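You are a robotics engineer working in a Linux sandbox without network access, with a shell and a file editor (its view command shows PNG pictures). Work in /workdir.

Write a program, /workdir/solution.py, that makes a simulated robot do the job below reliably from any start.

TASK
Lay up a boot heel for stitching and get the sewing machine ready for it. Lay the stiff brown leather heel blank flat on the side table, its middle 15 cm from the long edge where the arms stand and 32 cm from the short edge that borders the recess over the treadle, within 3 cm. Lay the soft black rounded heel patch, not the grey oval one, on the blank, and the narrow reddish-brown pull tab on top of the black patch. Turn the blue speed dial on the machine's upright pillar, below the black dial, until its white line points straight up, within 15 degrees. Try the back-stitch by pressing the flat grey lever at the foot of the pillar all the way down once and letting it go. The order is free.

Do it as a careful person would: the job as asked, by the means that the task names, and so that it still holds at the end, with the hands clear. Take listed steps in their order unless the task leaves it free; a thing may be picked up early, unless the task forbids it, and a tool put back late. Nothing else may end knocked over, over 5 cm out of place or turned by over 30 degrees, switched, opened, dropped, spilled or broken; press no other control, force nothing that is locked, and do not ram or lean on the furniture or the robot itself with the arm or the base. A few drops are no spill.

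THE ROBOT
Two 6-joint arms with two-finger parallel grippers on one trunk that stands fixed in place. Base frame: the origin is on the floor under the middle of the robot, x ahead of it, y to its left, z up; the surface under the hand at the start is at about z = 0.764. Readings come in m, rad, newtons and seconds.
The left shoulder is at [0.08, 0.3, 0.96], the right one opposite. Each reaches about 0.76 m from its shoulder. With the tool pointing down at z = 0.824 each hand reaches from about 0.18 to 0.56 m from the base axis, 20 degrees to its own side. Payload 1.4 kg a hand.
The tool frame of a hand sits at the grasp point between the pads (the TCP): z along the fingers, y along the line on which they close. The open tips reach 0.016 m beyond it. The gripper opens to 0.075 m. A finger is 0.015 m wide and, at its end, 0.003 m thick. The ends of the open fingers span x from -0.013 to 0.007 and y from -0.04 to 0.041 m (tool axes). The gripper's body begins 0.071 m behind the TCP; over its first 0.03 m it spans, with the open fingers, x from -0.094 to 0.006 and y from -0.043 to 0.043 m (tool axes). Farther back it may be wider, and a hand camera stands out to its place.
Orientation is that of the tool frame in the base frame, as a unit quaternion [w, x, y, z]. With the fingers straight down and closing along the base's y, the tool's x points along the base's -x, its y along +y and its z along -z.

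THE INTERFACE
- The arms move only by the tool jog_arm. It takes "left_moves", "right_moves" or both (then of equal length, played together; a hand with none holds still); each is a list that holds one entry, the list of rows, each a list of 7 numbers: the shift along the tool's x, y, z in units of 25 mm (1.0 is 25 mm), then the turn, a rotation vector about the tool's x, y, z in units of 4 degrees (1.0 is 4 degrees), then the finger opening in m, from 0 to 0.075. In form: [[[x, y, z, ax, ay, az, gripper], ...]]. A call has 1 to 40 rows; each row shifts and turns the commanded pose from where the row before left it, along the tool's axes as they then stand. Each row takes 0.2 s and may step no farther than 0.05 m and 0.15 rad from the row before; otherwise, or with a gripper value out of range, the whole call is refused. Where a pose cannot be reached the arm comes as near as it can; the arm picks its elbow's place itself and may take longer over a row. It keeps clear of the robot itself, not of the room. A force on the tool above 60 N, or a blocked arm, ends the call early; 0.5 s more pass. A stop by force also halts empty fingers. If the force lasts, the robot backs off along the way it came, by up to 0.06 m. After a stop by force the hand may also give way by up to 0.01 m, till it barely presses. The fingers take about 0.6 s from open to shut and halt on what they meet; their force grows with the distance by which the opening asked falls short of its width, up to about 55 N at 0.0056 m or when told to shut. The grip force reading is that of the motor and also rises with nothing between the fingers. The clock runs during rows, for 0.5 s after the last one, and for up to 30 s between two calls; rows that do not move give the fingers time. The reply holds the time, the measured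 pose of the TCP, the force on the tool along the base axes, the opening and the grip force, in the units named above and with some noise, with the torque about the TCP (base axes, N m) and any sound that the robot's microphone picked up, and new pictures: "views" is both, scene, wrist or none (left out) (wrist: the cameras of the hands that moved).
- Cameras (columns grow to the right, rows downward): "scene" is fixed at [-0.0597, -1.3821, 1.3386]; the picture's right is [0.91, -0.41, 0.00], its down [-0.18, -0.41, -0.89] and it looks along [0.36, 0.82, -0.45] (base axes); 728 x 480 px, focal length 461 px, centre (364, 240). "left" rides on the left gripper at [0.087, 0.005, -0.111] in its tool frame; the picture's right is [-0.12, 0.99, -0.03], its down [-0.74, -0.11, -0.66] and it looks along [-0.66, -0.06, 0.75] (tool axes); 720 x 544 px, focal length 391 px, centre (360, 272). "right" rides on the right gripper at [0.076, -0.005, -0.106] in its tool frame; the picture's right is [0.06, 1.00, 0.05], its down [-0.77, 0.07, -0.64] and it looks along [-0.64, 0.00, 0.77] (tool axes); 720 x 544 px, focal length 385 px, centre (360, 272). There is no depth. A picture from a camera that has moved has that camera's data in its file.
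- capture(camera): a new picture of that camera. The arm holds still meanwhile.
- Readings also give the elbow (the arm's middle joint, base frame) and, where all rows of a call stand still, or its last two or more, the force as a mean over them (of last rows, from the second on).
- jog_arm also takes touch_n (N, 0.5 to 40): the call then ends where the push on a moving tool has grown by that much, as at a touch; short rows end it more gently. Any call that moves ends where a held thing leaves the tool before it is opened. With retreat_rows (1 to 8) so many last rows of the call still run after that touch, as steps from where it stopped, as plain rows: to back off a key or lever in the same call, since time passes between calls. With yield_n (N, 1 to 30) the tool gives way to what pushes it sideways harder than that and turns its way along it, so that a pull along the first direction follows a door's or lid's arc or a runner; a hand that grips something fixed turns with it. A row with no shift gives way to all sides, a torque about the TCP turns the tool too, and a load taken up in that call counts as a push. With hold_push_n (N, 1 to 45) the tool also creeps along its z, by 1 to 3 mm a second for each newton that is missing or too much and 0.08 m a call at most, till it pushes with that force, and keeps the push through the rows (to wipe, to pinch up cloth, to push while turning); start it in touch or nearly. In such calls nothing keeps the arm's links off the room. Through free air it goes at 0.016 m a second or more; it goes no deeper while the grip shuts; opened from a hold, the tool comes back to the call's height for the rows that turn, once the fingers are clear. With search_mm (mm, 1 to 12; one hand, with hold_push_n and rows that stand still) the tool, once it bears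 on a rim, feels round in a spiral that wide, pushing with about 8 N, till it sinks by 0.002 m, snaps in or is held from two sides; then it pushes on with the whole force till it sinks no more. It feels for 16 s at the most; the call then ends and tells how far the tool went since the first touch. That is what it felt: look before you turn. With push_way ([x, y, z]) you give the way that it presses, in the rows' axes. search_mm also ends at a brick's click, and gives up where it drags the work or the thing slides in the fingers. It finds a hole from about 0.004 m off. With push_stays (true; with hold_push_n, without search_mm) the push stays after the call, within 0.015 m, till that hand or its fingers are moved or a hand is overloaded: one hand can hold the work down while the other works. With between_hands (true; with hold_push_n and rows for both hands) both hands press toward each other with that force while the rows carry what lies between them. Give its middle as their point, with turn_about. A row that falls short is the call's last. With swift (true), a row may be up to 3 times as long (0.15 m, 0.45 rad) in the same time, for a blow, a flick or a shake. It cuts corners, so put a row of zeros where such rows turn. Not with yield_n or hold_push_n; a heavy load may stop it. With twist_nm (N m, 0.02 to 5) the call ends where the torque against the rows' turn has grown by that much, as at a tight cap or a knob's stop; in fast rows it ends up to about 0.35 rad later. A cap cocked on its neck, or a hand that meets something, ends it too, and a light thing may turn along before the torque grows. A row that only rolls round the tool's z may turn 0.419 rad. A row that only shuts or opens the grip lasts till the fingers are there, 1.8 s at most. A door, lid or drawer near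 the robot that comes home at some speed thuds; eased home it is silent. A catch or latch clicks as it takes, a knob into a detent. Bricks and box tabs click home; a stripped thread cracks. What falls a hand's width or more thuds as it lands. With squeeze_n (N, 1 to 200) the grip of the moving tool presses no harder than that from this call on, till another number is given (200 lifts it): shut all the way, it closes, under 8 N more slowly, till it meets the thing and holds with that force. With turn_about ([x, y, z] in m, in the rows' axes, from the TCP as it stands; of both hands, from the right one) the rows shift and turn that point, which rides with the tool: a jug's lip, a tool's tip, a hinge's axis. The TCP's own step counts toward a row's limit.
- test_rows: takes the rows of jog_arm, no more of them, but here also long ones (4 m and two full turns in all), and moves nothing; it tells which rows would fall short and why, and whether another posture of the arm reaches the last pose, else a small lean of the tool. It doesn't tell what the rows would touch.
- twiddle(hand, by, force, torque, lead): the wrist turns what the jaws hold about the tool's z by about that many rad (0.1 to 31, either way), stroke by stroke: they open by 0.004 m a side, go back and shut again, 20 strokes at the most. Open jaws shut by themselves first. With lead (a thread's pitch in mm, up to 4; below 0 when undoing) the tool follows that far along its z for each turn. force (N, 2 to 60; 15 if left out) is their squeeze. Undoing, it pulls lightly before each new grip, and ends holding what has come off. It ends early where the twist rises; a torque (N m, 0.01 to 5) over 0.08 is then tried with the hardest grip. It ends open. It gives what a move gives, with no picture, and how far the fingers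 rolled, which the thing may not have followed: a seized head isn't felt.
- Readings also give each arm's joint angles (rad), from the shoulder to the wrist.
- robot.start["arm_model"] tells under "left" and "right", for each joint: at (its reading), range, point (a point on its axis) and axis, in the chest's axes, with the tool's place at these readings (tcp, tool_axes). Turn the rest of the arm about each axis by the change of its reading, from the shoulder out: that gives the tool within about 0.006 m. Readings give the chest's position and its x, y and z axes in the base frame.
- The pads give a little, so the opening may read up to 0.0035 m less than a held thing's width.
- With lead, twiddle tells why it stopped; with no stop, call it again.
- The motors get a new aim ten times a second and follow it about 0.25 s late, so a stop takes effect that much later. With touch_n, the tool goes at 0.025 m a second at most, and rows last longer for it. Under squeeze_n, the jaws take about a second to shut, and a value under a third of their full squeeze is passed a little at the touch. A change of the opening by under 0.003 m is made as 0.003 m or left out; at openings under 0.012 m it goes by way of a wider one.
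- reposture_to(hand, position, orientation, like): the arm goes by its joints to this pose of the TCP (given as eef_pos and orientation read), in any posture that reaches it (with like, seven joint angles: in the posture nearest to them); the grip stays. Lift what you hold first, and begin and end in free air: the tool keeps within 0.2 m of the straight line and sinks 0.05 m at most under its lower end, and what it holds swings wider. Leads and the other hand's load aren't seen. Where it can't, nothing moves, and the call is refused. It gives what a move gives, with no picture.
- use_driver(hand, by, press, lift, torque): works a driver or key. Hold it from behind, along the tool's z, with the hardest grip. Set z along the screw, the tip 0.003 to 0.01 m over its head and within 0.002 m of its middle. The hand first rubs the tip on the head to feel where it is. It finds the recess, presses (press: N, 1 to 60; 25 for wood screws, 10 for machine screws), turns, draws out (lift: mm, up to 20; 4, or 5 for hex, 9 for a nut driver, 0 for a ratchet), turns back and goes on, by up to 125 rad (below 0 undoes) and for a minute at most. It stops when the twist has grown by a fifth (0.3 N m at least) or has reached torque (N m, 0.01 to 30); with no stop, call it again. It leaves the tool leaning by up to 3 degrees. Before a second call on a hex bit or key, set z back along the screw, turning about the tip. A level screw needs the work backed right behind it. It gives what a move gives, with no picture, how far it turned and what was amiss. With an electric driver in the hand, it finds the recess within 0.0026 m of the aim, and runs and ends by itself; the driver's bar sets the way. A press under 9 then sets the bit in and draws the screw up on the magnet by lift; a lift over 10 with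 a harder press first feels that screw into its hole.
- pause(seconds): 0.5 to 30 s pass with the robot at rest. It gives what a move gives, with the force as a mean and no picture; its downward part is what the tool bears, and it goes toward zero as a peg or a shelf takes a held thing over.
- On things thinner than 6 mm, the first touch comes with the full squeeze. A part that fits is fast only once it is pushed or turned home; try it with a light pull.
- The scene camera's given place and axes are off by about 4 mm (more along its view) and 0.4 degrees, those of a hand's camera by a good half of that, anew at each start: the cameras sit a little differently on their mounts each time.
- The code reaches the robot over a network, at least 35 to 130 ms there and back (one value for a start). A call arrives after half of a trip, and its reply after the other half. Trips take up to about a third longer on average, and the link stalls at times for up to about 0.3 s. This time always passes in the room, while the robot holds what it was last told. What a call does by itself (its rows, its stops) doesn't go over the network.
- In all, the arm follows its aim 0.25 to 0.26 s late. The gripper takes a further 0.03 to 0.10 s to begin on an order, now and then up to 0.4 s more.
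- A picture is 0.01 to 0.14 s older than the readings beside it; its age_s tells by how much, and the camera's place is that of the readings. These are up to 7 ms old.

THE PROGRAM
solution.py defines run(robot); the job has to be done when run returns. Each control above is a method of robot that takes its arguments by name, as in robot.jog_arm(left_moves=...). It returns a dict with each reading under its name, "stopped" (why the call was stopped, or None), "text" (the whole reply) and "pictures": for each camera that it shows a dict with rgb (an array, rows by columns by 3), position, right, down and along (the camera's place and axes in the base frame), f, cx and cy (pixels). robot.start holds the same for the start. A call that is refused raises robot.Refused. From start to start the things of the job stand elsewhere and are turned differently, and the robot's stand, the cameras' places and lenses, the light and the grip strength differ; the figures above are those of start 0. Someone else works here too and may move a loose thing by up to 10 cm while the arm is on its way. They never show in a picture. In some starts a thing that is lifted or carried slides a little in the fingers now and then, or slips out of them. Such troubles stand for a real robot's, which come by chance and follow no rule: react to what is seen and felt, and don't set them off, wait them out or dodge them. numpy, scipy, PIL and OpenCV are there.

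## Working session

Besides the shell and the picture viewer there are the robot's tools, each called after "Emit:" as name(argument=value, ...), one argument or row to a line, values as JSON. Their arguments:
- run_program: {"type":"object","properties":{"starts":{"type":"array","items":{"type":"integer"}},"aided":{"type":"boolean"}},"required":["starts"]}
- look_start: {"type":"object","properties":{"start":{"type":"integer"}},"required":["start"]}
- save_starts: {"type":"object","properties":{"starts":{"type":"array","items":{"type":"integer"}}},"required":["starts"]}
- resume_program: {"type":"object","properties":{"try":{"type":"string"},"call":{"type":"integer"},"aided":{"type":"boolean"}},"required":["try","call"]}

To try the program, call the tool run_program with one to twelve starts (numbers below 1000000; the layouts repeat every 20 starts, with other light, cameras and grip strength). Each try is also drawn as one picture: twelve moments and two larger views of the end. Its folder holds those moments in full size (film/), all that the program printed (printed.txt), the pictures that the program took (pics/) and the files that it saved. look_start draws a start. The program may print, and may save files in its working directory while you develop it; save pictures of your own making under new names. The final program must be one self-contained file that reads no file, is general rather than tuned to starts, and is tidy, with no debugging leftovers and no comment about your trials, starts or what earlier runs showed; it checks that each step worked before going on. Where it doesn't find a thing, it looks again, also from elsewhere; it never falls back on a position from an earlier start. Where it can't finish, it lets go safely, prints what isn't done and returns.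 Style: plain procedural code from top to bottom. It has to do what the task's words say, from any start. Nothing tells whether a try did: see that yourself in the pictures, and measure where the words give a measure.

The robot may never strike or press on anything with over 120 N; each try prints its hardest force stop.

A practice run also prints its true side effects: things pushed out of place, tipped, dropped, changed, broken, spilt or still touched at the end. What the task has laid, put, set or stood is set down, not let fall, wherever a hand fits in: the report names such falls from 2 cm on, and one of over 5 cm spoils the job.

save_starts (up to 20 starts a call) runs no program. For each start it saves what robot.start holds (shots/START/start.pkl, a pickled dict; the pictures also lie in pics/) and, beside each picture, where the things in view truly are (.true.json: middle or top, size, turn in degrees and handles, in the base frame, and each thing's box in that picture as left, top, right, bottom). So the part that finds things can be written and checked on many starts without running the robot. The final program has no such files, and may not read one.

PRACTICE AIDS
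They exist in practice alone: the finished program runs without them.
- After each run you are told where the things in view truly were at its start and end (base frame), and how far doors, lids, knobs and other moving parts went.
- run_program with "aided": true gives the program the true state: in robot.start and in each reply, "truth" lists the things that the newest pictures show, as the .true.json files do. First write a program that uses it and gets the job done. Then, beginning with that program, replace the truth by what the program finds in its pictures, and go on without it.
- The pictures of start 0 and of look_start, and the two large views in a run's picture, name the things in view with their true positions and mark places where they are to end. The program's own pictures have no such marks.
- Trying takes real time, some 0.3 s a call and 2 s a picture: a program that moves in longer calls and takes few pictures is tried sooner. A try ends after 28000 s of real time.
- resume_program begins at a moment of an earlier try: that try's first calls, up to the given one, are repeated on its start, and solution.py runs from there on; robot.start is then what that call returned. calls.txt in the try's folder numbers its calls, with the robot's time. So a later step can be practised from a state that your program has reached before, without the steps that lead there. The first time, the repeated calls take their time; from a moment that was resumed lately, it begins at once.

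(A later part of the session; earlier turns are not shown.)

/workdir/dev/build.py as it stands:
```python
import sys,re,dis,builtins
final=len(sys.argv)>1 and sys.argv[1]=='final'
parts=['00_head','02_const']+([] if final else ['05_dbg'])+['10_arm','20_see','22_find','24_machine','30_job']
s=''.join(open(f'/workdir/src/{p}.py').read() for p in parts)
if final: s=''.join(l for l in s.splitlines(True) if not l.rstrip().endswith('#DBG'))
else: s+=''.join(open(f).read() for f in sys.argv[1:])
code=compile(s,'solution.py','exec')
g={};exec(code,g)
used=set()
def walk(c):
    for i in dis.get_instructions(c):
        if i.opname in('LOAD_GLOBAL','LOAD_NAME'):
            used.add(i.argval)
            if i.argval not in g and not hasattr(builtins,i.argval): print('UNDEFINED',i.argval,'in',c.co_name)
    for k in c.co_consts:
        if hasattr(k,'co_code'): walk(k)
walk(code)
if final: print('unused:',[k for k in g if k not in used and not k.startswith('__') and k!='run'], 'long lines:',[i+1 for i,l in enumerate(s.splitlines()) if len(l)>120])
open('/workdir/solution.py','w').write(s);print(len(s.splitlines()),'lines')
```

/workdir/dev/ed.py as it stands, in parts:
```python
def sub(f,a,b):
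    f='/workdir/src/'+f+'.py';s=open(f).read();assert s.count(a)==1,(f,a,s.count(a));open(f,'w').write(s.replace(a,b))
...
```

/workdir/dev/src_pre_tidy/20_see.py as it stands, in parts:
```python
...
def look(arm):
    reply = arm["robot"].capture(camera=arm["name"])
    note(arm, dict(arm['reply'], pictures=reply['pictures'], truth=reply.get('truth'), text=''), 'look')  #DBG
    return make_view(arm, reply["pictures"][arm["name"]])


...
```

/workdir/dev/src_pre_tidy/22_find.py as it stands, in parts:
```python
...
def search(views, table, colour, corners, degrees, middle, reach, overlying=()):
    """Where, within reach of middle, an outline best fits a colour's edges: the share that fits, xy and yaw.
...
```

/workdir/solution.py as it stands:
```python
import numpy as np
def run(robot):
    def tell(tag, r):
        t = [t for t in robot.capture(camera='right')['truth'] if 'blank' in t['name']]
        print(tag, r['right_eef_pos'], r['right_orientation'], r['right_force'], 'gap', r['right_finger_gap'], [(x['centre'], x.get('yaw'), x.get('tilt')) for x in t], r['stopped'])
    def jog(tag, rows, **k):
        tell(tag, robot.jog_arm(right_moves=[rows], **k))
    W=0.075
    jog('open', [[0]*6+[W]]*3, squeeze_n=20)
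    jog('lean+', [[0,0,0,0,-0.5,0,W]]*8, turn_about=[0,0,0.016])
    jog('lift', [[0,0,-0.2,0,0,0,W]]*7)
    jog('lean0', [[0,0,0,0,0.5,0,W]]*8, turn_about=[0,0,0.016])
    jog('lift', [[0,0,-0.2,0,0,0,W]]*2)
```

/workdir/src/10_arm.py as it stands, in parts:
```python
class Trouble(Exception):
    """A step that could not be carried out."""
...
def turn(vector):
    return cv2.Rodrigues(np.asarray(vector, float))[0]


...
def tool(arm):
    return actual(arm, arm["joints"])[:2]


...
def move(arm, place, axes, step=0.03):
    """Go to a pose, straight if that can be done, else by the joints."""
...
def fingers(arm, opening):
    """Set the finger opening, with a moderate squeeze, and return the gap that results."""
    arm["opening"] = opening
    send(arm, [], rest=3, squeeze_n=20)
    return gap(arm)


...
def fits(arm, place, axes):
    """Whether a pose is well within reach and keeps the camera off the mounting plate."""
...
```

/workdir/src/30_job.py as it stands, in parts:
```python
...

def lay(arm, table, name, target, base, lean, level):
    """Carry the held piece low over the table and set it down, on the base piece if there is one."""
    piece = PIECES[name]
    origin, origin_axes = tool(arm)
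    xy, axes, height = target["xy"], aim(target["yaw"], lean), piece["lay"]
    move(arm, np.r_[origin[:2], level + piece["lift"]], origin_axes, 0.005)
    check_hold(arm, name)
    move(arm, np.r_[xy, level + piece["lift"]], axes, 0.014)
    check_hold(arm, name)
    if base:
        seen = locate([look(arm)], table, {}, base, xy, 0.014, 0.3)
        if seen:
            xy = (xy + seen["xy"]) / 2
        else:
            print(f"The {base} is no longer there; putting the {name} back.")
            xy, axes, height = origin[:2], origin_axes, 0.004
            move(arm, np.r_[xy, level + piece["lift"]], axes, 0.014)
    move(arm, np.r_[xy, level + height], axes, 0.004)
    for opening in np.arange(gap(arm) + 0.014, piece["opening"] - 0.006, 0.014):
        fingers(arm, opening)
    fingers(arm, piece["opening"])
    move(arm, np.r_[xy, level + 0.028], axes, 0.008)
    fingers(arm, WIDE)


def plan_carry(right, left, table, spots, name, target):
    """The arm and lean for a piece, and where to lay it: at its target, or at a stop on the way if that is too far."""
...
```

```bash
cd /workdir && cat dev/ed.py && cat dev/s.sh && python3 - <<'EOF'
exec(open('/workdir/dev/ed.py').read())
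sub('30_job','''def lay(arm, table, name, target, base, lean, level):''','''def blank_clings(arm, table):
    """Whether a picture shows the blank hanging at the open fingers' tips rather than lying on the table."""
    view, place, piece = look(arm), tool(arm)[0], PIECES[BLANK]
    lying, hanging = (search([view], dict(table, height=height), piece["colour"], piece["outline"], range(0, 360, 4),
                             place[:2], 0.02)[0] for height in (table["height"], place[2] - TIP_DROP))
    say('!! cling? lying %.2f hanging %.2f' % (lying, hanging))  #DBG
    return hanging > max(lying, 0.3)


def peel_off(arm, table, level):
    """While the blank clings to an open finger, set it down again and rock the hand on its tips to peel it off."""
    place, axes = tool(arm)
    low, rocks = np.r_[place[:2], level], [-0.28, 0.28, -0.42, 0.42]
    while blank_clings(arm, table):
        if not rocks:
            raise Trouble(f"the {BLANK} clings to a finger")
        rocked = axes @ turn([0.0, rocks.pop(0), 0.0])
        swing = (axes - rocked)[:, 2] * FINGERTIP[2]
        if fits(arm, low + swing, rocked) and fits(arm, place + swing, rocked):
            for pose in ((low, axes), (low + swing, rocked), (place + swing, rocked), (place, axes)):
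                move(arm, *pose, 0.004)


def lay(arm, table, name, target, base, lean, level):''')
sub('30_job','''    move(arm, np.r_[xy, level + 0.028], axes, 0.008)
    fingers(arm, WIDE)
''','''    move(arm, np.r_[xy, level + 0.028], axes, 0.008)
    fingers(arm, WIDE)
    if name == BLANK:
        peel_off(arm, table, level)
''')
EOF
python3 dev/build.py
```

```text
def sub(f,a,b):
    f='/workdir/src/'+f+'.py';s=open(f).read();assert s.count(a)==1,(f,a,s.count(a));open(f,'w').write(s.replace(a,b))
def between(f,a,b,new):
    f='/workdir/src/'+f+'.py';s=open(f).read();i=s.index(a);j=s.index(b,i) if b else len(s);open(f,'w').write(s[:i]+new+s[j:])
#!/bin/bash
# short summary of runs
for r in "$@"; do echo "### $r"; grep -E "calibrate|corner|lever push|heard|TROUBLE|==|found|!!|touch|resync|^dial|out of reach" $r/out.txt | sed -E 's/found (heel |black |pull )//; s/\[ *[-0-9. ]+\] (-?[0-9.]+) level/\1 lv/; s/[][]//g; s/ +/ /g; s/([ =-])0\./\1./g; s/^calibrate ([0-9, ]+) worst ([0-9.]+).*/cal \1 w\2/; s/^lever push ([0-9]+) travel ([-0-9.]+).* ([-0-9.]+)$/L\1:\2(\3N)/; s/^dial.*angle ([-0-9.]+).*/D\1/; s/ vs seen.*//; s/ fit / /' | sed -E "s/ lv [-0-9.]+//; s/^#[0-9]+ resync.*/resync/; s/; the commanded.*//; s/.*view out of reach.*/vor/; s/^lever push ([0-9.]+) travel ([-0-9.]+).*/L\1:\2/" | tr '\n' ';' | sed 's/;==/\n==/g'; echo; done
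1066 lines
```

Emit:
run_program(
  starts=[508],
  aided=true,
)

```text
start 508: the program ran to its end; ended at 239 s after 124 calls; force stops 0; side effects: none; picture: runs/028_start508/film.png
truly, at the start (base frame, m): speed dial middle [0.628, 0.073, 0.929], turned to 55.0 degrees (shut -60.0, open 60.0); reverse lever middle [0.599, 0.132, 0.831], turned to -0.0 degrees (shut 0.0, open 14.0); flat heel counter blank middle [0.309, 0.034, 0.756], turned -5.0 degrees; front of the side table top [0.261, -0.613, 0.754], turned -95.0 degrees; black heel patch middle [0.512, -0.093, 0.755], its own corners [[0.471, -0.059, 0.755], [0.466, -0.119, 0.755], [0.553, -0.118, 0.755], [0.557, -0.075, 0.755]], 100% lying open; brown pull tab middle [0.504, -0.303, 0.755], its own corners [[0.443, -0.284, 0.755], [0.44, -0.311, 0.755], [0.565, -0.322, 0.755], [0.567, -0.295, 0.755]], 100% lying open; winder spindle middle [0.649, -0.25, 0.816], turned to 0.0 degrees (shut 0.0, open 360.0); grey toe patch middle [0.247, -0.492, 0.755], its own corners [[0.204, -0.458, 0.755], [0.204, -0.525, 0.755], [0.289, -0.514, 0.755], [0.289, -0.469, 0.755]], 100% lying open; green winder key middle [0.642, -0.189, 0.813], slid to -0.0 (shut 0.0, open 0.002); boot buckle middle [0.627, -0.495, 0.816], turned -59.0 degrees; red bobbin middle [0.64, -0.127, 0.763], turned -76.0 degrees; hook cover middle [0.702, 0.42, 0.919], turned to -0.0 degrees (shut 0.0, open 120.0); stitch length dial middle [0.63, 0.103, 1.014], turned to 0.0 degrees (shut -60.0, open 60.0); grey bobbin middle [0.631, -0.09, 0.763], turned -76.0 degrees; roller foot middle [0.696, 0.474, 0.95], turned to -0.0 degrees (shut 0.0, open 360.0); boot buckle middle [0.71, -0.453, 0.82], turned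 -75.0 degrees
truly, at the end (base frame, m): speed dial middle [0.628, 0.073, 0.929], turned to -1.1 degrees (shut -60.0, open 60.0); reverse lever middle [0.599, 0.132, 0.831], turned to -0.0 degrees (shut 0.0, open 14.0); flat heel counter blank middle [0.325, -0.211, 0.756], turned 4.0 degrees; front of the side table top [0.261, -0.613, 0.754], turned -95.0 degrees; black heel patch middle [0.321, -0.213, 0.759], its own corners [[0.275, -0.187, 0.759], [0.28, -0.246, 0.759], [0.366, -0.23, 0.759], [0.362, -0.187, 0.759]], 100% lying open; brown pull tab middle [0.319, -0.214, 0.761], its own corners [[0.255, -0.207, 0.761], [0.258, -0.234, 0.761], [0.382, -0.221, 0.761], [0.38, -0.194, 0.761]], 100% lying open; grey toe patch middle [0.247, -0.492, 0.755], its own corners [[0.204, -0.458, 0.755], [0.204, -0.525, 0.755], [0.289, -0.514, 0.755], [0.289, -0.469, 0.755]], 100% lying open; thread tension nut middle [0.638, 0.403, 1.051], turned to 0.0 degrees (shut -90.0, open 90.0); boot buckle middle [0.627, -0.495, 0.816], turned -59.0 degrees; blue pre-tension knob middle [0.632, 0.357, 1.122], turned to 0.0 degrees (shut -90.0, open 90.0); roller foot middle [0.696, 0.474, 0.95], turned to -0.0 degrees (shut 0.0, open 360.0); boot buckle middle [0.617, 0.609, 0.805], turned -61.0 degrees; hook cover middle [0.702, 0.42, 0.919], turned to -0.0 degrees (shut 0.0, open 120.0); presser bar middle [0.7, 0.468, 0.98], slid to -0.0 (shut 0.0, open 0.012); spare boot upper middle [0.687, -0.536, 0.782], its own corners [[0.438, -0.466, 0.759], [0.426, -0.715, 0.755], [0.935, -0.614, 0.755], [0.827, -0.401, 0.755]], 93% lying open; boot buckle middle [0.71, -0.453, 0.82], turned -75.0 degrees
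truly, parts that move: speed dial turns from -60 (shut) to 60 (open) degrees: 55 at the start, -1.1 to 55 on the way, -1.1 at the end; reverse lever turns from 0 (shut) to 14 (open) degrees: -0 at the start, -0 to 14 on the way, -0 at the end; winder spindle turns from 0 (shut) to 360 (open) degrees: 0 at the start, 0 to 0 on the way, 0 at the end; green winder key slides from 0 (shut) to 2 (open) mm: -0 at the start, -0 to -0 on the way, -0 at the end; hook cover turns from 0 (shut) to 120 (open) degrees: -0 at the start, -0 to -0 on the way, -0 at the end; stitch length dial turns from -60 (shut) to 60 (open) degrees: 0 at the start, 0 to 0 on the way, 0 at the end; roller foot turns from 0 (shut) to 360 (open) degrees: -0 at the start, -0 to -0 on the way, -0 at the end; handwheel turns from 0 (shut) to 360 (open) degrees: 0 at the start, 0 to 0 on the way, 0 at the end
All done.
```

```bash
cd /workdir && dev/s.sh runs/028*; ls runs/028*; ls runs | head -80 | tr '\n' ' '
```

```text
### runs/028_start508
cal 6, 7, 3 w3.9;corner .68 .2 .12 -6.000000000000001 goal .3157 -.2139; tab .84 -4 err . -1. ; patch .84 -4 err 2. -1. ; blank .83 -8 err 3. 4. -5.0;cal 9, 11, 3, 2 w3.3;D54.9;D53.3;D.7;L0:17.4(3.0N); !! 58 heard: thud;L1.5:36.6;L3:36.6(6.0N);L5:37.1(7.0N);!! lever home .53
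== 0 heel blank -> .3157 -.2139 None right lean -9; blank .88 -6 err -1.6 3.4 -5.0;touch -.5;!! cling? lying .53 hanging .78;!! cling? lying .94 hanging .44; blank 1.00 4 err -2.5 1.2 4.0
== 1 black patch -> .3225 -.2098 heel blank right lean 18; patch .95 -6 err .6 3. ;touch -1.6; blank .85 3 err . 1.2 4.0; patch .94 4 err -2.5 .5 ; blank .68 4 err -1.7 .1 4.0
== 2 pull tab -> .3185 -.2125 black patch right lean 15; tab .92 -6 err -.4 -1.8 ;touch .0; patch .61 4 err -.2 2.5 ; tab .86 5 err -2.5 -.1 ; patch .82 4 err -2.4 .5 ; blank .63 4 err -1.3 . 4.0;
calls.txt
film
film.png
lag.pkl
log.pkl
out.txt
pics
printed.txt
solution.py
003_start1 004_start1 005_start19 005_start2 005_start5 006_start2 007_start2 008_start2 009_start101 009_start103 009_start104 009_start108 009_start112 009_start113 009_start115 009_start116 009_start117 009_start119 010_start204 011_start202 011_start204 011_start216 012_start202 012_start204 013_start108 013_start113 013_start216 014_start303 014_start305 014_start306 014_start314 014_start315 014_start317 015_start301 015_start315 015_start324 016_start301 016_start315 017_start400 017_start407 017_start409 017_start410 018_start404 018_start411 018_start412 018_start415 018_start418 018_start419 019_start415 019_start419 020_start415 021_start202 021_start315 021_start415 021_start419 022_start117 023_start501 023_start502 023_start503 023_start505 023_start506 024_start508 024_start513 024_start514 024_start516 024_start517 025_start508 026_start508 027_start508 028_start508 
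```

```bash
cd /workdir && grep -H "== .* heel blank ->" runs/*/out.txt | sed 's/runs.//; s/.out.txt//' | cut -c1-110
```

```text
010_start204:== 0 heel blank -> [ 0.3016 -0.1353] None left lean 6
010_start204:== 0 heel blank -> [ 0.3016 -0.1353] None right lean 3
012_start202:== 0 heel blank -> [ 0.3586 -0.1026] None right lean 0
012_start204:== 0 heel blank -> [ 0.2884 -0.1366] None left lean 3
013_start108:== 0 heel blank -> [ 0.3157 -0.2139] None right lean -9
013_start113:== 0 heel blank -> [ 0.3057 -0.2419] None right lean -24
013_start216:== 0 heel blank -> [ 0.3156 -0.1653] None right lean -24
014_start303:== 0 heel blank -> [ 0.3493 -0.1737] None right lean -21
014_start305:== 0 heel blank -> [ 0.378  -0.1448] None right lean 9
014_start306:== 0 heel blank -> [ 0.2867 -0.145 ] None right lean -18
014_start314:== 0 heel blank -> [ 0.3656 -0.1393] None right lean -18
014_start315:== 0 heel blank -> [ 0.2679 -0.1459] None right lean -18
014_start317:== 0 heel blank -> [ 0.3125 -0.1017] None left lean 3
014_start317:== 1 heel blank -> [ 0.3125 -0.1017] None left lean 12
015_start301:== 0 heel blank -> [ 0.3759 -0.1433] None right lean 9
015_start301:== 1 heel blank -> [ 0.3759 -0.1433] None right lean 6
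015_start301:== 5 heel blank -> [ 0.3759 -0.1433] None right lean 3
015_start315:== 0 heel blank -> [ 0.2679 -0.1459] None right lean -18
015_start315:== 1 heel blank -> [ 0.2679 -0.1459] None right lean -18
015_start315:== 1 heel blank -> [ 0.2679 -0.1459] None right lean -18
015_start324:== 0 heel blank -> [ 0.2864 -0.1346] None left lean 3
015_start324:== 1 heel blank -> [ 0.2864 -0.1346] None right lean 3
015_start324:== 7 heel blank -> [ 0.2864 -0.1346] None right lean -18
016_start301:== 0 heel blank -> [ 0.3759 -0.1433] None right lean 9
016_start315:== 0 heel blank -> [ 0.264  -0.1478] None right lean -18
016_start315:== 1 heel blank -> [ 0.264  -0.1478] None right lean -18
019_start415:== 0 heel blank -> [ 0.2659 -0.1419] None right lean -18
019_start419:== 0 heel blank -> [ 0.3664 -0.2286] None right lean 0
022_start117:== 0 heel blank -> [ 0.3085 -0.0997] None left lean 0
028_start508:== 0 heel blank -> [ 0.3157 -0.2139] None right lean -9
```

Emit:
run_program(
  starts=[204,317,315],
  aided=true,
)

```text
start 204: the program ran to its end; ended at 288 s after 140 calls; force stops 0; side effects: none; picture: runs/029_start204/film.png
truly, at the start (base frame, m): speed dial middle [0.584, 0.178, 0.938], turned to 55.0 degrees (shut -60.0, open 60.0); reverse lever middle [0.549, 0.234, 0.84], turned to -0.0 degrees (shut 0.0, open 14.0); flat heel counter blank middle [0.441, 0.075, 0.765], turned 0.0 degrees; front of the side table top [0.281, -0.539, 0.763], turned -90.0 degrees; black heel patch middle [0.483, 0.002, 0.764], its own corners [[0.439, 0.031, 0.764], [0.44, -0.028, 0.764], [0.526, -0.02, 0.764], [0.526, 0.024, 0.764]], 100% lying open; brown pull tab middle [0.494, -0.208, 0.764], its own corners [[0.432, -0.195, 0.764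], [0.432, -0.222, 0.764], [0.557, -0.221, 0.764], [0.557, -0.194, 0.764]], 100% lying open; grey toe patch middle [0.256, -0.42, 0.764], its own corners [[0.21, -0.391, 0.764], [0.216, -0.457, 0.764], [0.3, -0.438, 0.764], [0.296, -0.393, 0.764]], 100% lying open; stitch length dial middle [0.583, 0.208, 1.023], turned to 0.0 degrees (shut -60.0, open 60.0); boot buckle middle [0.634, -0.388, 0.825], turned -53.0 degrees; spare boot upper middle [0.698, -0.423, 0.791], its own corners [[0.443, -0.377, 0.768], [0.454, -0.625, 0.764], [0.952, -0.478, 0.764], [0.825, -0.276, 0.764]], 93% lying open; green winder key middle [0.621, -0.082, 0.822], slid to -0.0 (shut 0.0, open 0.002); boot buckle middle [0.714, -0.339, 0.829], turned -69.0 degrees; power switch middle [0.567, 0.164, 1.126], turned to 12.0 degrees (shut -12.0, open 12.0); black bobbin middle [0.587, 0.069, 0.772], turned -89.0 degrees; empty bobbin middle [0.629, 0.07, 0.772], turned -89.0 degrees; grey bobbin middle [0.588, 0.031, 0.772], turned -89.0 degrees
truly, at the end (base frame, m): speed dial middle [0.584, 0.178, 0.938], turned to -2.1 degrees (shut -60.0, open 60.0); reverse lever middle [0.549, 0.234, 0.84], turned to -0.0 degrees (shut 0.0, open 14.0); flat heel counter blank middle [0.287, -0.124, 0.765], turned -1.0 degrees; front of the side table top [0.281, -0.539, 0.763], turned -90.0 degrees; black heel patch middle [0.285, -0.122, 0.768], its own corners [[0.242, -0.092, 0.768], [0.241, -0.152, 0.768], [0.328, -0.144, 0.768], [0.328, -0.101, 0.768]], 100% lying open; brown pull tab middle [0.286, -0.129, 0.77], its own corners [[0.224, -0.115, 0.77], [0.224, -0.142, 0.77], [0.349, -0.142, 0.769], [0.349, -0.115, 0.77]], 100% lying open; grey toe patch middle [0.256, -0.42, 0.764], its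 own corners [[0.21, -0.391, 0.764], [0.216, -0.457, 0.764], [0.3, -0.438, 0.764], [0.296, -0.393, 0.764]], 100% lying open; boot buckle middle [0.634, -0.388, 0.825], turned -53.0 degrees; stitch length dial middle [0.583, 0.208, 1.023], turned to 0.0 degrees (shut -60.0, open 60.0); black buckle strap middle [0.527, -0.688, 0.764], its own corners [[0.447, -0.674, 0.764], [0.447, -0.703, 0.764], [0.608, -0.7, 0.764], [0.608, -0.674, 0.764]], 100% lying open; spare boot upper middle [0.698, -0.423, 0.791], its own corners [[0.443, -0.377, 0.768], [0.454, -0.625, 0.764], [0.952, -0.478, 0.764], [0.825, -0.276, 0.764]], 93% lying open; boot upper at the machine middle [0.59, 0.674, 0.781], its own corners [[0.358, 0.726, 0.709], [0.356, 0.475, 0.722], [0.842, 0.614, 0.768], [0.717, 0.819, 0.764]], 93% lying open; power switch middle [0.567, 0.164, 1.126], turned to 12.0 degrees (shut -12.0, open 12.0); boot buckle middle [0.714, -0.339, 0.829], turned -69.0 degrees; tan test scrap middle [0.498, -0.778, 0.764], its own corners [[0.456, -0.737, 0.764], [0.449, -0.81, 0.764], [0.541, -0.814, 0.764], [0.547, -0.751, 0.764]], 100% lying open
truly, parts that move: speed dial turns from -60 (shut) to 60 (open) degrees: 55 at the start, -2.1 to 55 on the way, -2.1 at the end; reverse lever turns from 0 (shut) to 14 (open) degrees: -0 at the start, -0 to 14 on the way, -0 at the end; stitch length dial turns from -60 (shut) to 60 (open) degrees: 0 at the start, 0 to 0 on the way, 0 at the end; green winder key slides from 0 (shut) to 2 (open) mm: -0 at the start, -0 to -0 on the way, -0 at the end; power switch turns from -12 (shut) to 12 (open) degrees: 12 at the start, 12 to 12 on the way, 12 at the end; winder spindle turns from 0 (shut) to 360 (open) degrees: 0 at the start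, 0 to 0 on the way, 0 at the end; hook cover turns from 0 (shut) to 120 (open) degrees: -0 at the start, -0 to -0 on the way, -0 at the end; roller foot turns from 0 (shut) to 360 (open) degrees: -0 at the start, -0 to -0 on the way, -0 at the end
All done.

start 317: the program ran to its end; ended at 240 s after 121 calls; force stops 0; side effects: none; picture: runs/029_start317/film.png
truly, at the start (base frame, m): speed dial middle [0.573, 0.231, 0.927], turned to 55.0 degrees (shut -60.0, open 60.0); reverse lever middle [0.535, 0.286, 0.829], turned to -0.0 degrees (shut 0.0, open 14.0); flat heel counter blank middle [0.365, 0.15, 0.754], turned 4.0 degrees; front of the side table top [0.314, -0.502, 0.752], turned -86.0 degrees; black heel patch middle [0.483, 0.05, 0.753], its own corners [[0.438, 0.077, 0.753], [0.442, 0.018, 0.753], [0.528, 0.031, 0.753], [0.525, 0.075, 0.753]], 100% lying open; brown pull tab middle [0.507, -0.159, 0.753], its own corners [[0.444, -0.15, 0.753], [0.445, -0.176, 0.753], [0.57, -0.168, 0.753], [0.568, -0.141, 0.753]], 100% lying open; grey toe patch middle [0.281, -0.384, 0.753], its own corners [[0.234, -0.358, 0.753], [0.244, -0.424, 0.753], [0.327, -0.4, 0.753], [0.32, -0.356, 0.753]], 100% lying open; stitch length dial middle [0.57, 0.261, 1.012], turned to 0.0 degrees (shut -60.0, open 60.0); boot buckle middle [0.658, -0.33, 0.814], turned -50.0 degrees; power switch middle [0.557, 0.217, 1.115], turned to 12.0 degrees (shut -12.0, open 12.0); spare boot upper middle [0.723, -0.361, 0.78], its own corners [[0.466, -0.33, 0.757], [0.492, -0.578, 0.753], [0.98, -0.401, 0.753], [0.841, -0.207, 0.753]], 93% lying open; black bobbin middle [0.643, 0.113, 0.761], turned -78.0 degrees; winder spindle middle [0.642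, -0.085, 0.813], turned to 0.0 degrees (shut 0.0, open 360.0); boot buckle middle [0.734, -0.276, 0.817], turned -66.0 degrees; empty bobbin middle [0.684, 0.122, 0.761], turned -78.0 degrees; grey bobbin middle [0.651, 0.076, 0.761], turned -78.0 degrees
truly, at the end (base frame, m): speed dial middle [0.573, 0.231, 0.927], turned to -2.6 degrees (shut -60.0, open 60.0); reverse lever middle [0.535, 0.286, 0.829], turned to -0.0 degrees (shut 0.0, open 14.0); flat heel counter blank middle [0.31, -0.101, 0.754], turned 2.0 degrees; front of the side table top [0.314, -0.502, 0.752], turned -86.0 degrees; black heel patch middle [0.311, -0.1, 0.757], its own corners [[0.267, -0.071, 0.757], [0.268, -0.13, 0.757], [0.354, -0.122, 0.757], [0.354, -0.078, 0.757]], 100% lying open; brown pull tab middle [0.305, -0.101, 0.759], its own corners [[0.242, -0.088, 0.758], [0.242, -0.115, 0.758], [0.367, -0.114, 0.759], [0.367, -0.087, 0.759]], 100% lying open; grey toe patch middle [0.281, -0.384, 0.753], its own corners [[0.234, -0.358, 0.753], [0.244, -0.424, 0.753], [0.327, -0.4, 0.753], [0.32, -0.356, 0.753]], 100% lying open; stitch length dial middle [0.57, 0.261, 1.012], turned to 0.0 degrees (shut -60.0, open 60.0); power switch middle [0.557, 0.217, 1.115], turned to 12.0 degrees (shut -12.0, open 12.0); boot buckle middle [0.658, -0.33, 0.814], turned -50.0 degrees; black buckle strap middle [0.569, -0.636, 0.753], its own corners [[0.487, -0.627, 0.753], [0.489, -0.655, 0.753], [0.65, -0.643, 0.753], [0.648, -0.618, 0.753]], 100% lying open; boot buckle middle [0.481, 0.759, 0.803], turned -52.0 degrees; boot upper at the machine middle [0.55, 0.727, 0.77], its own corners [[0.315, 0.766, 0.697], [0.328, 0.515, 0.711], [0.805, 0.682, 0.757], [0.668, 0.88, 0.753]],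 93% lying open; spare boot upper middle [0.723, -0.361, 0.78], its own corners [[0.466, -0.33, 0.757], [0.492, -0.578, 0.753], [0.98, -0.401, 0.753], [0.841, -0.207, 0.753]], 93% lying open; tan test scrap middle [0.545, -0.728, 0.753], its own corners [[0.5, -0.689, 0.753], [0.497, -0.762, 0.753], [0.59, -0.761, 0.753], [0.592, -0.698, 0.753]], 100% lying open; handwheel middle [0.636, 0.162, 1.127], turned to 0.0 degrees (shut 0.0, open 360.0)
truly, parts that move: speed dial turns from -60 (shut) to 60 (open) degrees: 55 at the start, -2.6 to 55 on the way, -2.6 at the end; reverse lever turns from 0 (shut) to 14 (open) degrees: -0 at the start, -0 to 14 on the way, -0 at the end; stitch length dial turns from -60 (shut) to 60 (open) degrees: 0 at the start, 0 to 0 on the way, 0 at the end; power switch turns from -12 (shut) to 12 (open) degrees: 12 at the start, 12 to 12 on the way, 12 at the end; winder spindle turns from 0 (shut) to 360 (open) degrees: 0 at the start, 0 to 0 on the way, 0 at the end; green winder key slides from 0 (shut) to 2 (open) mm: -0 at the start, -0 to -0 on the way, -0 at the end; handwheel turns from 0 (shut) to 360 (open) degrees: 0 at the start, 0 to 0 on the way, 0 at the end; hook cover turns from 0 (shut) to 120 (open) degrees: -0 at the start, -0 to -0 on the way, -0 at the end
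All done.

start 315: the program ran to its end; ended at 327 s after 171 calls; force stops 0; side effects: none; picture: runs/029_start315/film.png
truly, at the start (base frame, m): speed dial middle [0.587, 0.142, 0.938], turned to 55.0 degrees (shut -60.0, open 60.0); reverse lever middle [0.558, 0.201, 0.84], turned to -0.0 degrees (shut 0.0, open 14.0); flat heel counter blank middle [0.262, 0.038, 0.765], turned -5.0 degrees; front of the side table top [0.218, -0.543, 0.763], turned -95.0 degrees; black heel patch middle [0.47, -0.023, 0.764], its own corners [[0.429, 0.01, 0.764], [0.424, -0.049, 0.764], [0.511, -0.049, 0.764], [0.515, -0.005, 0.764]], 100% lying open; brown pull tab middle [0.461, -0.233, 0.764], its own corners [[0.4, -0.214, 0.764], [0.398, -0.241, 0.764], [0.522, -0.252, 0.764], [0.524, -0.225, 0.764]], 100% lying open; boot buckle middle [0.583, -0.426, 0.825], turned -59.0 degrees; grey toe patch middle [0.203, -0.421, 0.764], its own corners [[0.161, -0.388, 0.764], [0.161, -0.454, 0.764], [0.246, -0.444, 0.764], [0.246, -0.399, 0.764]], 100% lying open; stitch length dial middle [0.589, 0.172, 1.023], turned to 0.0 degrees (shut -60.0, open 60.0); boot buckle middle [0.667, -0.384, 0.829], turned -75.0 degrees; spare boot upper middle [0.643, -0.467, 0.791], its own corners [[0.394, -0.397, 0.768], [0.381, -0.645, 0.764], [0.891, -0.546, 0.764], [0.783, -0.332, 0.764]], 93% lying open; red bobbin middle [0.594, -0.059, 0.772], turned -100.0 degrees; white bobbin middle [0.635, -0.066, 0.772], turned -100.0 degrees; knee lifter middle [0.547, 0.264, 0.563], turned to -0.0 degrees (shut 0.0, open 14.0); grey bobbin middle [0.6, -0.021, 0.772], turned -100.0 degrees; black bobbin middle [0.607, 0.016, 0.772], turned -100.0 degrees
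truly, at the end (base frame, m): speed dial middle [0.587, 0.142, 0.938], turned to -2.2 degrees (shut -60.0, open 60.0); reverse lever middle [0.558, 0.201, 0.84], turned to -0.0 degrees (shut 0.0, open 14.0); flat heel counter blank middle [0.272, -0.145, 0.765], turned -6.0 degrees; front of the side table top [0.218, -0.543, 0.763], turned -95.0 degrees; black heel patch middle [0.271, -0.147, 0.768], its own corners [[0.231, -0.112, 0.768], [0.225, -0.171, 0.768], [0.311, -0.173, 0.768], [0.316, -0.13, 0.768]], 100% lying open; brown pull tab middle [0.269, -0.149, 0.77], its own corners [[0.208, -0.128, 0.77], [0.205, -0.155, 0.77], [0.329, -0.17, 0.77], [0.332, -0.144, 0.77]], 100% lying open; grey toe patch middle [0.203, -0.421, 0.764], its own corners [[0.161, -0.388, 0.764], [0.161, -0.454, 0.764], [0.246, -0.444, 0.764], [0.246, -0.399, 0.764]], 100% lying open; boot buckle middle [0.583, -0.426, 0.825], turned -59.0 degrees; spare boot upper middle [0.643, -0.467, 0.791], its own corners [[0.394, -0.397, 0.768], [0.381, -0.645, 0.764], [0.891, -0.546, 0.764], [0.783, -0.332, 0.764]], 93% lying open; boot buckle middle [0.667, -0.384, 0.829], turned -75.0 degrees; stitch length dial middle [0.589, 0.172, 1.023], turned to 0.0 degrees (shut -60.0, open 60.0); black buckle strap middle [0.448, -0.714, 0.764], its own corners [[0.369, -0.693, 0.764], [0.367, -0.721, 0.764], [0.527, -0.734, 0.764], [0.53, -0.708, 0.764]], 100% lying open; boot upper at the machine middle [0.64, 0.636, 0.781], its own corners [[0.415, 0.71, 0.709], [0.389, 0.46, 0.722], [0.886, 0.552, 0.768], [0.781, 0.768, 0.764]], 93% lying open; tan test scrap middle [0.41, -0.801, 0.764], its own corners [[0.372, -0.756, 0.764], [0.358, -0.828, 0.764], [0.45, -0.841, 0.764], [0.462, -0.779,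 0.764]], 100% lying open
truly, parts that move: speed dial turns from -60 (shut) to 60 (open) degrees: 55 at the start, -2.2 to 55 on the way, -2.2 at the end; reverse lever turns from 0 (shut) to 14 (open) degrees: -0 at the start, -0 to 14 on the way, -0 at the end; stitch length dial turns from -60 (shut) to 60 (open) degrees: 0 at the start, 0 to 0 on the way, 0 at the end; knee lifter turns from 0 (shut) to 14 (open) degrees: -0 at the start, -0 to -0 on the way, -0 at the end; winder spindle turns from 0 (shut) to 360 (open) degrees: 0 at the start, 0 to 0 on the way, 0 at the end; green winder key slides from 0 (shut) to 2 (open) mm: -0 at the start, -0 to -0 on the way, -0 at the end; handwheel turns from 0 (shut) to 360 (open) degrees: 0 at the start, 0 to 0 on the way, 0 at the end; hook cover turns from 0 (shut) to 120 (open) degrees: -0 at the start, -0 to -0 on the way, -0 at the end
Trying again: the right arm stopped: stopped in row 8 (right hand): the held thing left the tool; the commanded pose is now the measured one.
All done.
```

```bash
cd /workdir && dev/s.sh runs/029* | grep -E "###|cling|TROUBLE"
```

```text
### runs/029_start204
== 0 heel blank -> .2864 -.1346 None left lean 3; blank .97 1 err -.5 -1.3 .0;touch -1.3;!! cling? lying .89 hanging .47; blank .97 -1 err -4.6 .7 -1.0
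### runs/029_start315
== 0 heel blank -> .2699 -.1439 None right lean -18; blank .93 -6 err -1.5 2.5 -5.0;touch -.2; !! 94 stopped in row 8 (right hand): the held thing left the tool;TROUBLE the right arm stopped: stopped in row 8 (right hand): the held thing left the tool;resync;resync; blank .86 -6 err -1.7 1.8 -5.0
== 1 heel blank -> .2699 -.1439 None right lean -18; blank .96 -6 err -1.6 1.9 -5.0;touch -.3;!! cling? lying 1.00 hanging .44; blank 1.01 -7 err -2.4 1.3 -6.0
### runs/029_start317
== 0 heel blank -> .3105 -.1017 None left lean 0; blank 1.00 4 err 1.7 -1.4 4.0;touch -2.1;!! cling? lying .93 hanging .47; blank .99 1 err -1.1 2.1 2.0
```

```bash
cd /workdir && python3 dev/build.py final && cp solution.py dev/solution_030.py && grep -nE "DBG|say\(|pickle|open\(|truth" solution.py; cat dev/goal.py
```

```text
unused: [] long lines: []
1007 lines
import sys, numpy as np
def chk(name, front, yaw, patch0, blank, patch, tab):
    a=np.radians(yaw); R=np.array([[np.cos(a),-np.sin(a)],[np.sin(a),np.cos(a)]])
    g=np.array(patch0)+R@[-0.184,-0.140]
    rel=R.T@(g-np.array(front))
    print(name,'goal',g.round(3),'goal rel front',rel.round(3),'blank off %.0f mm'%(1000*np.linalg.norm(g-blank)),'patch off %.0f'%(1000*np.linalg.norm(np.array(patch)-blank)),'tab off %.0f'%(1000*np.linalg.norm(np.array(tab)-patch)))
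```

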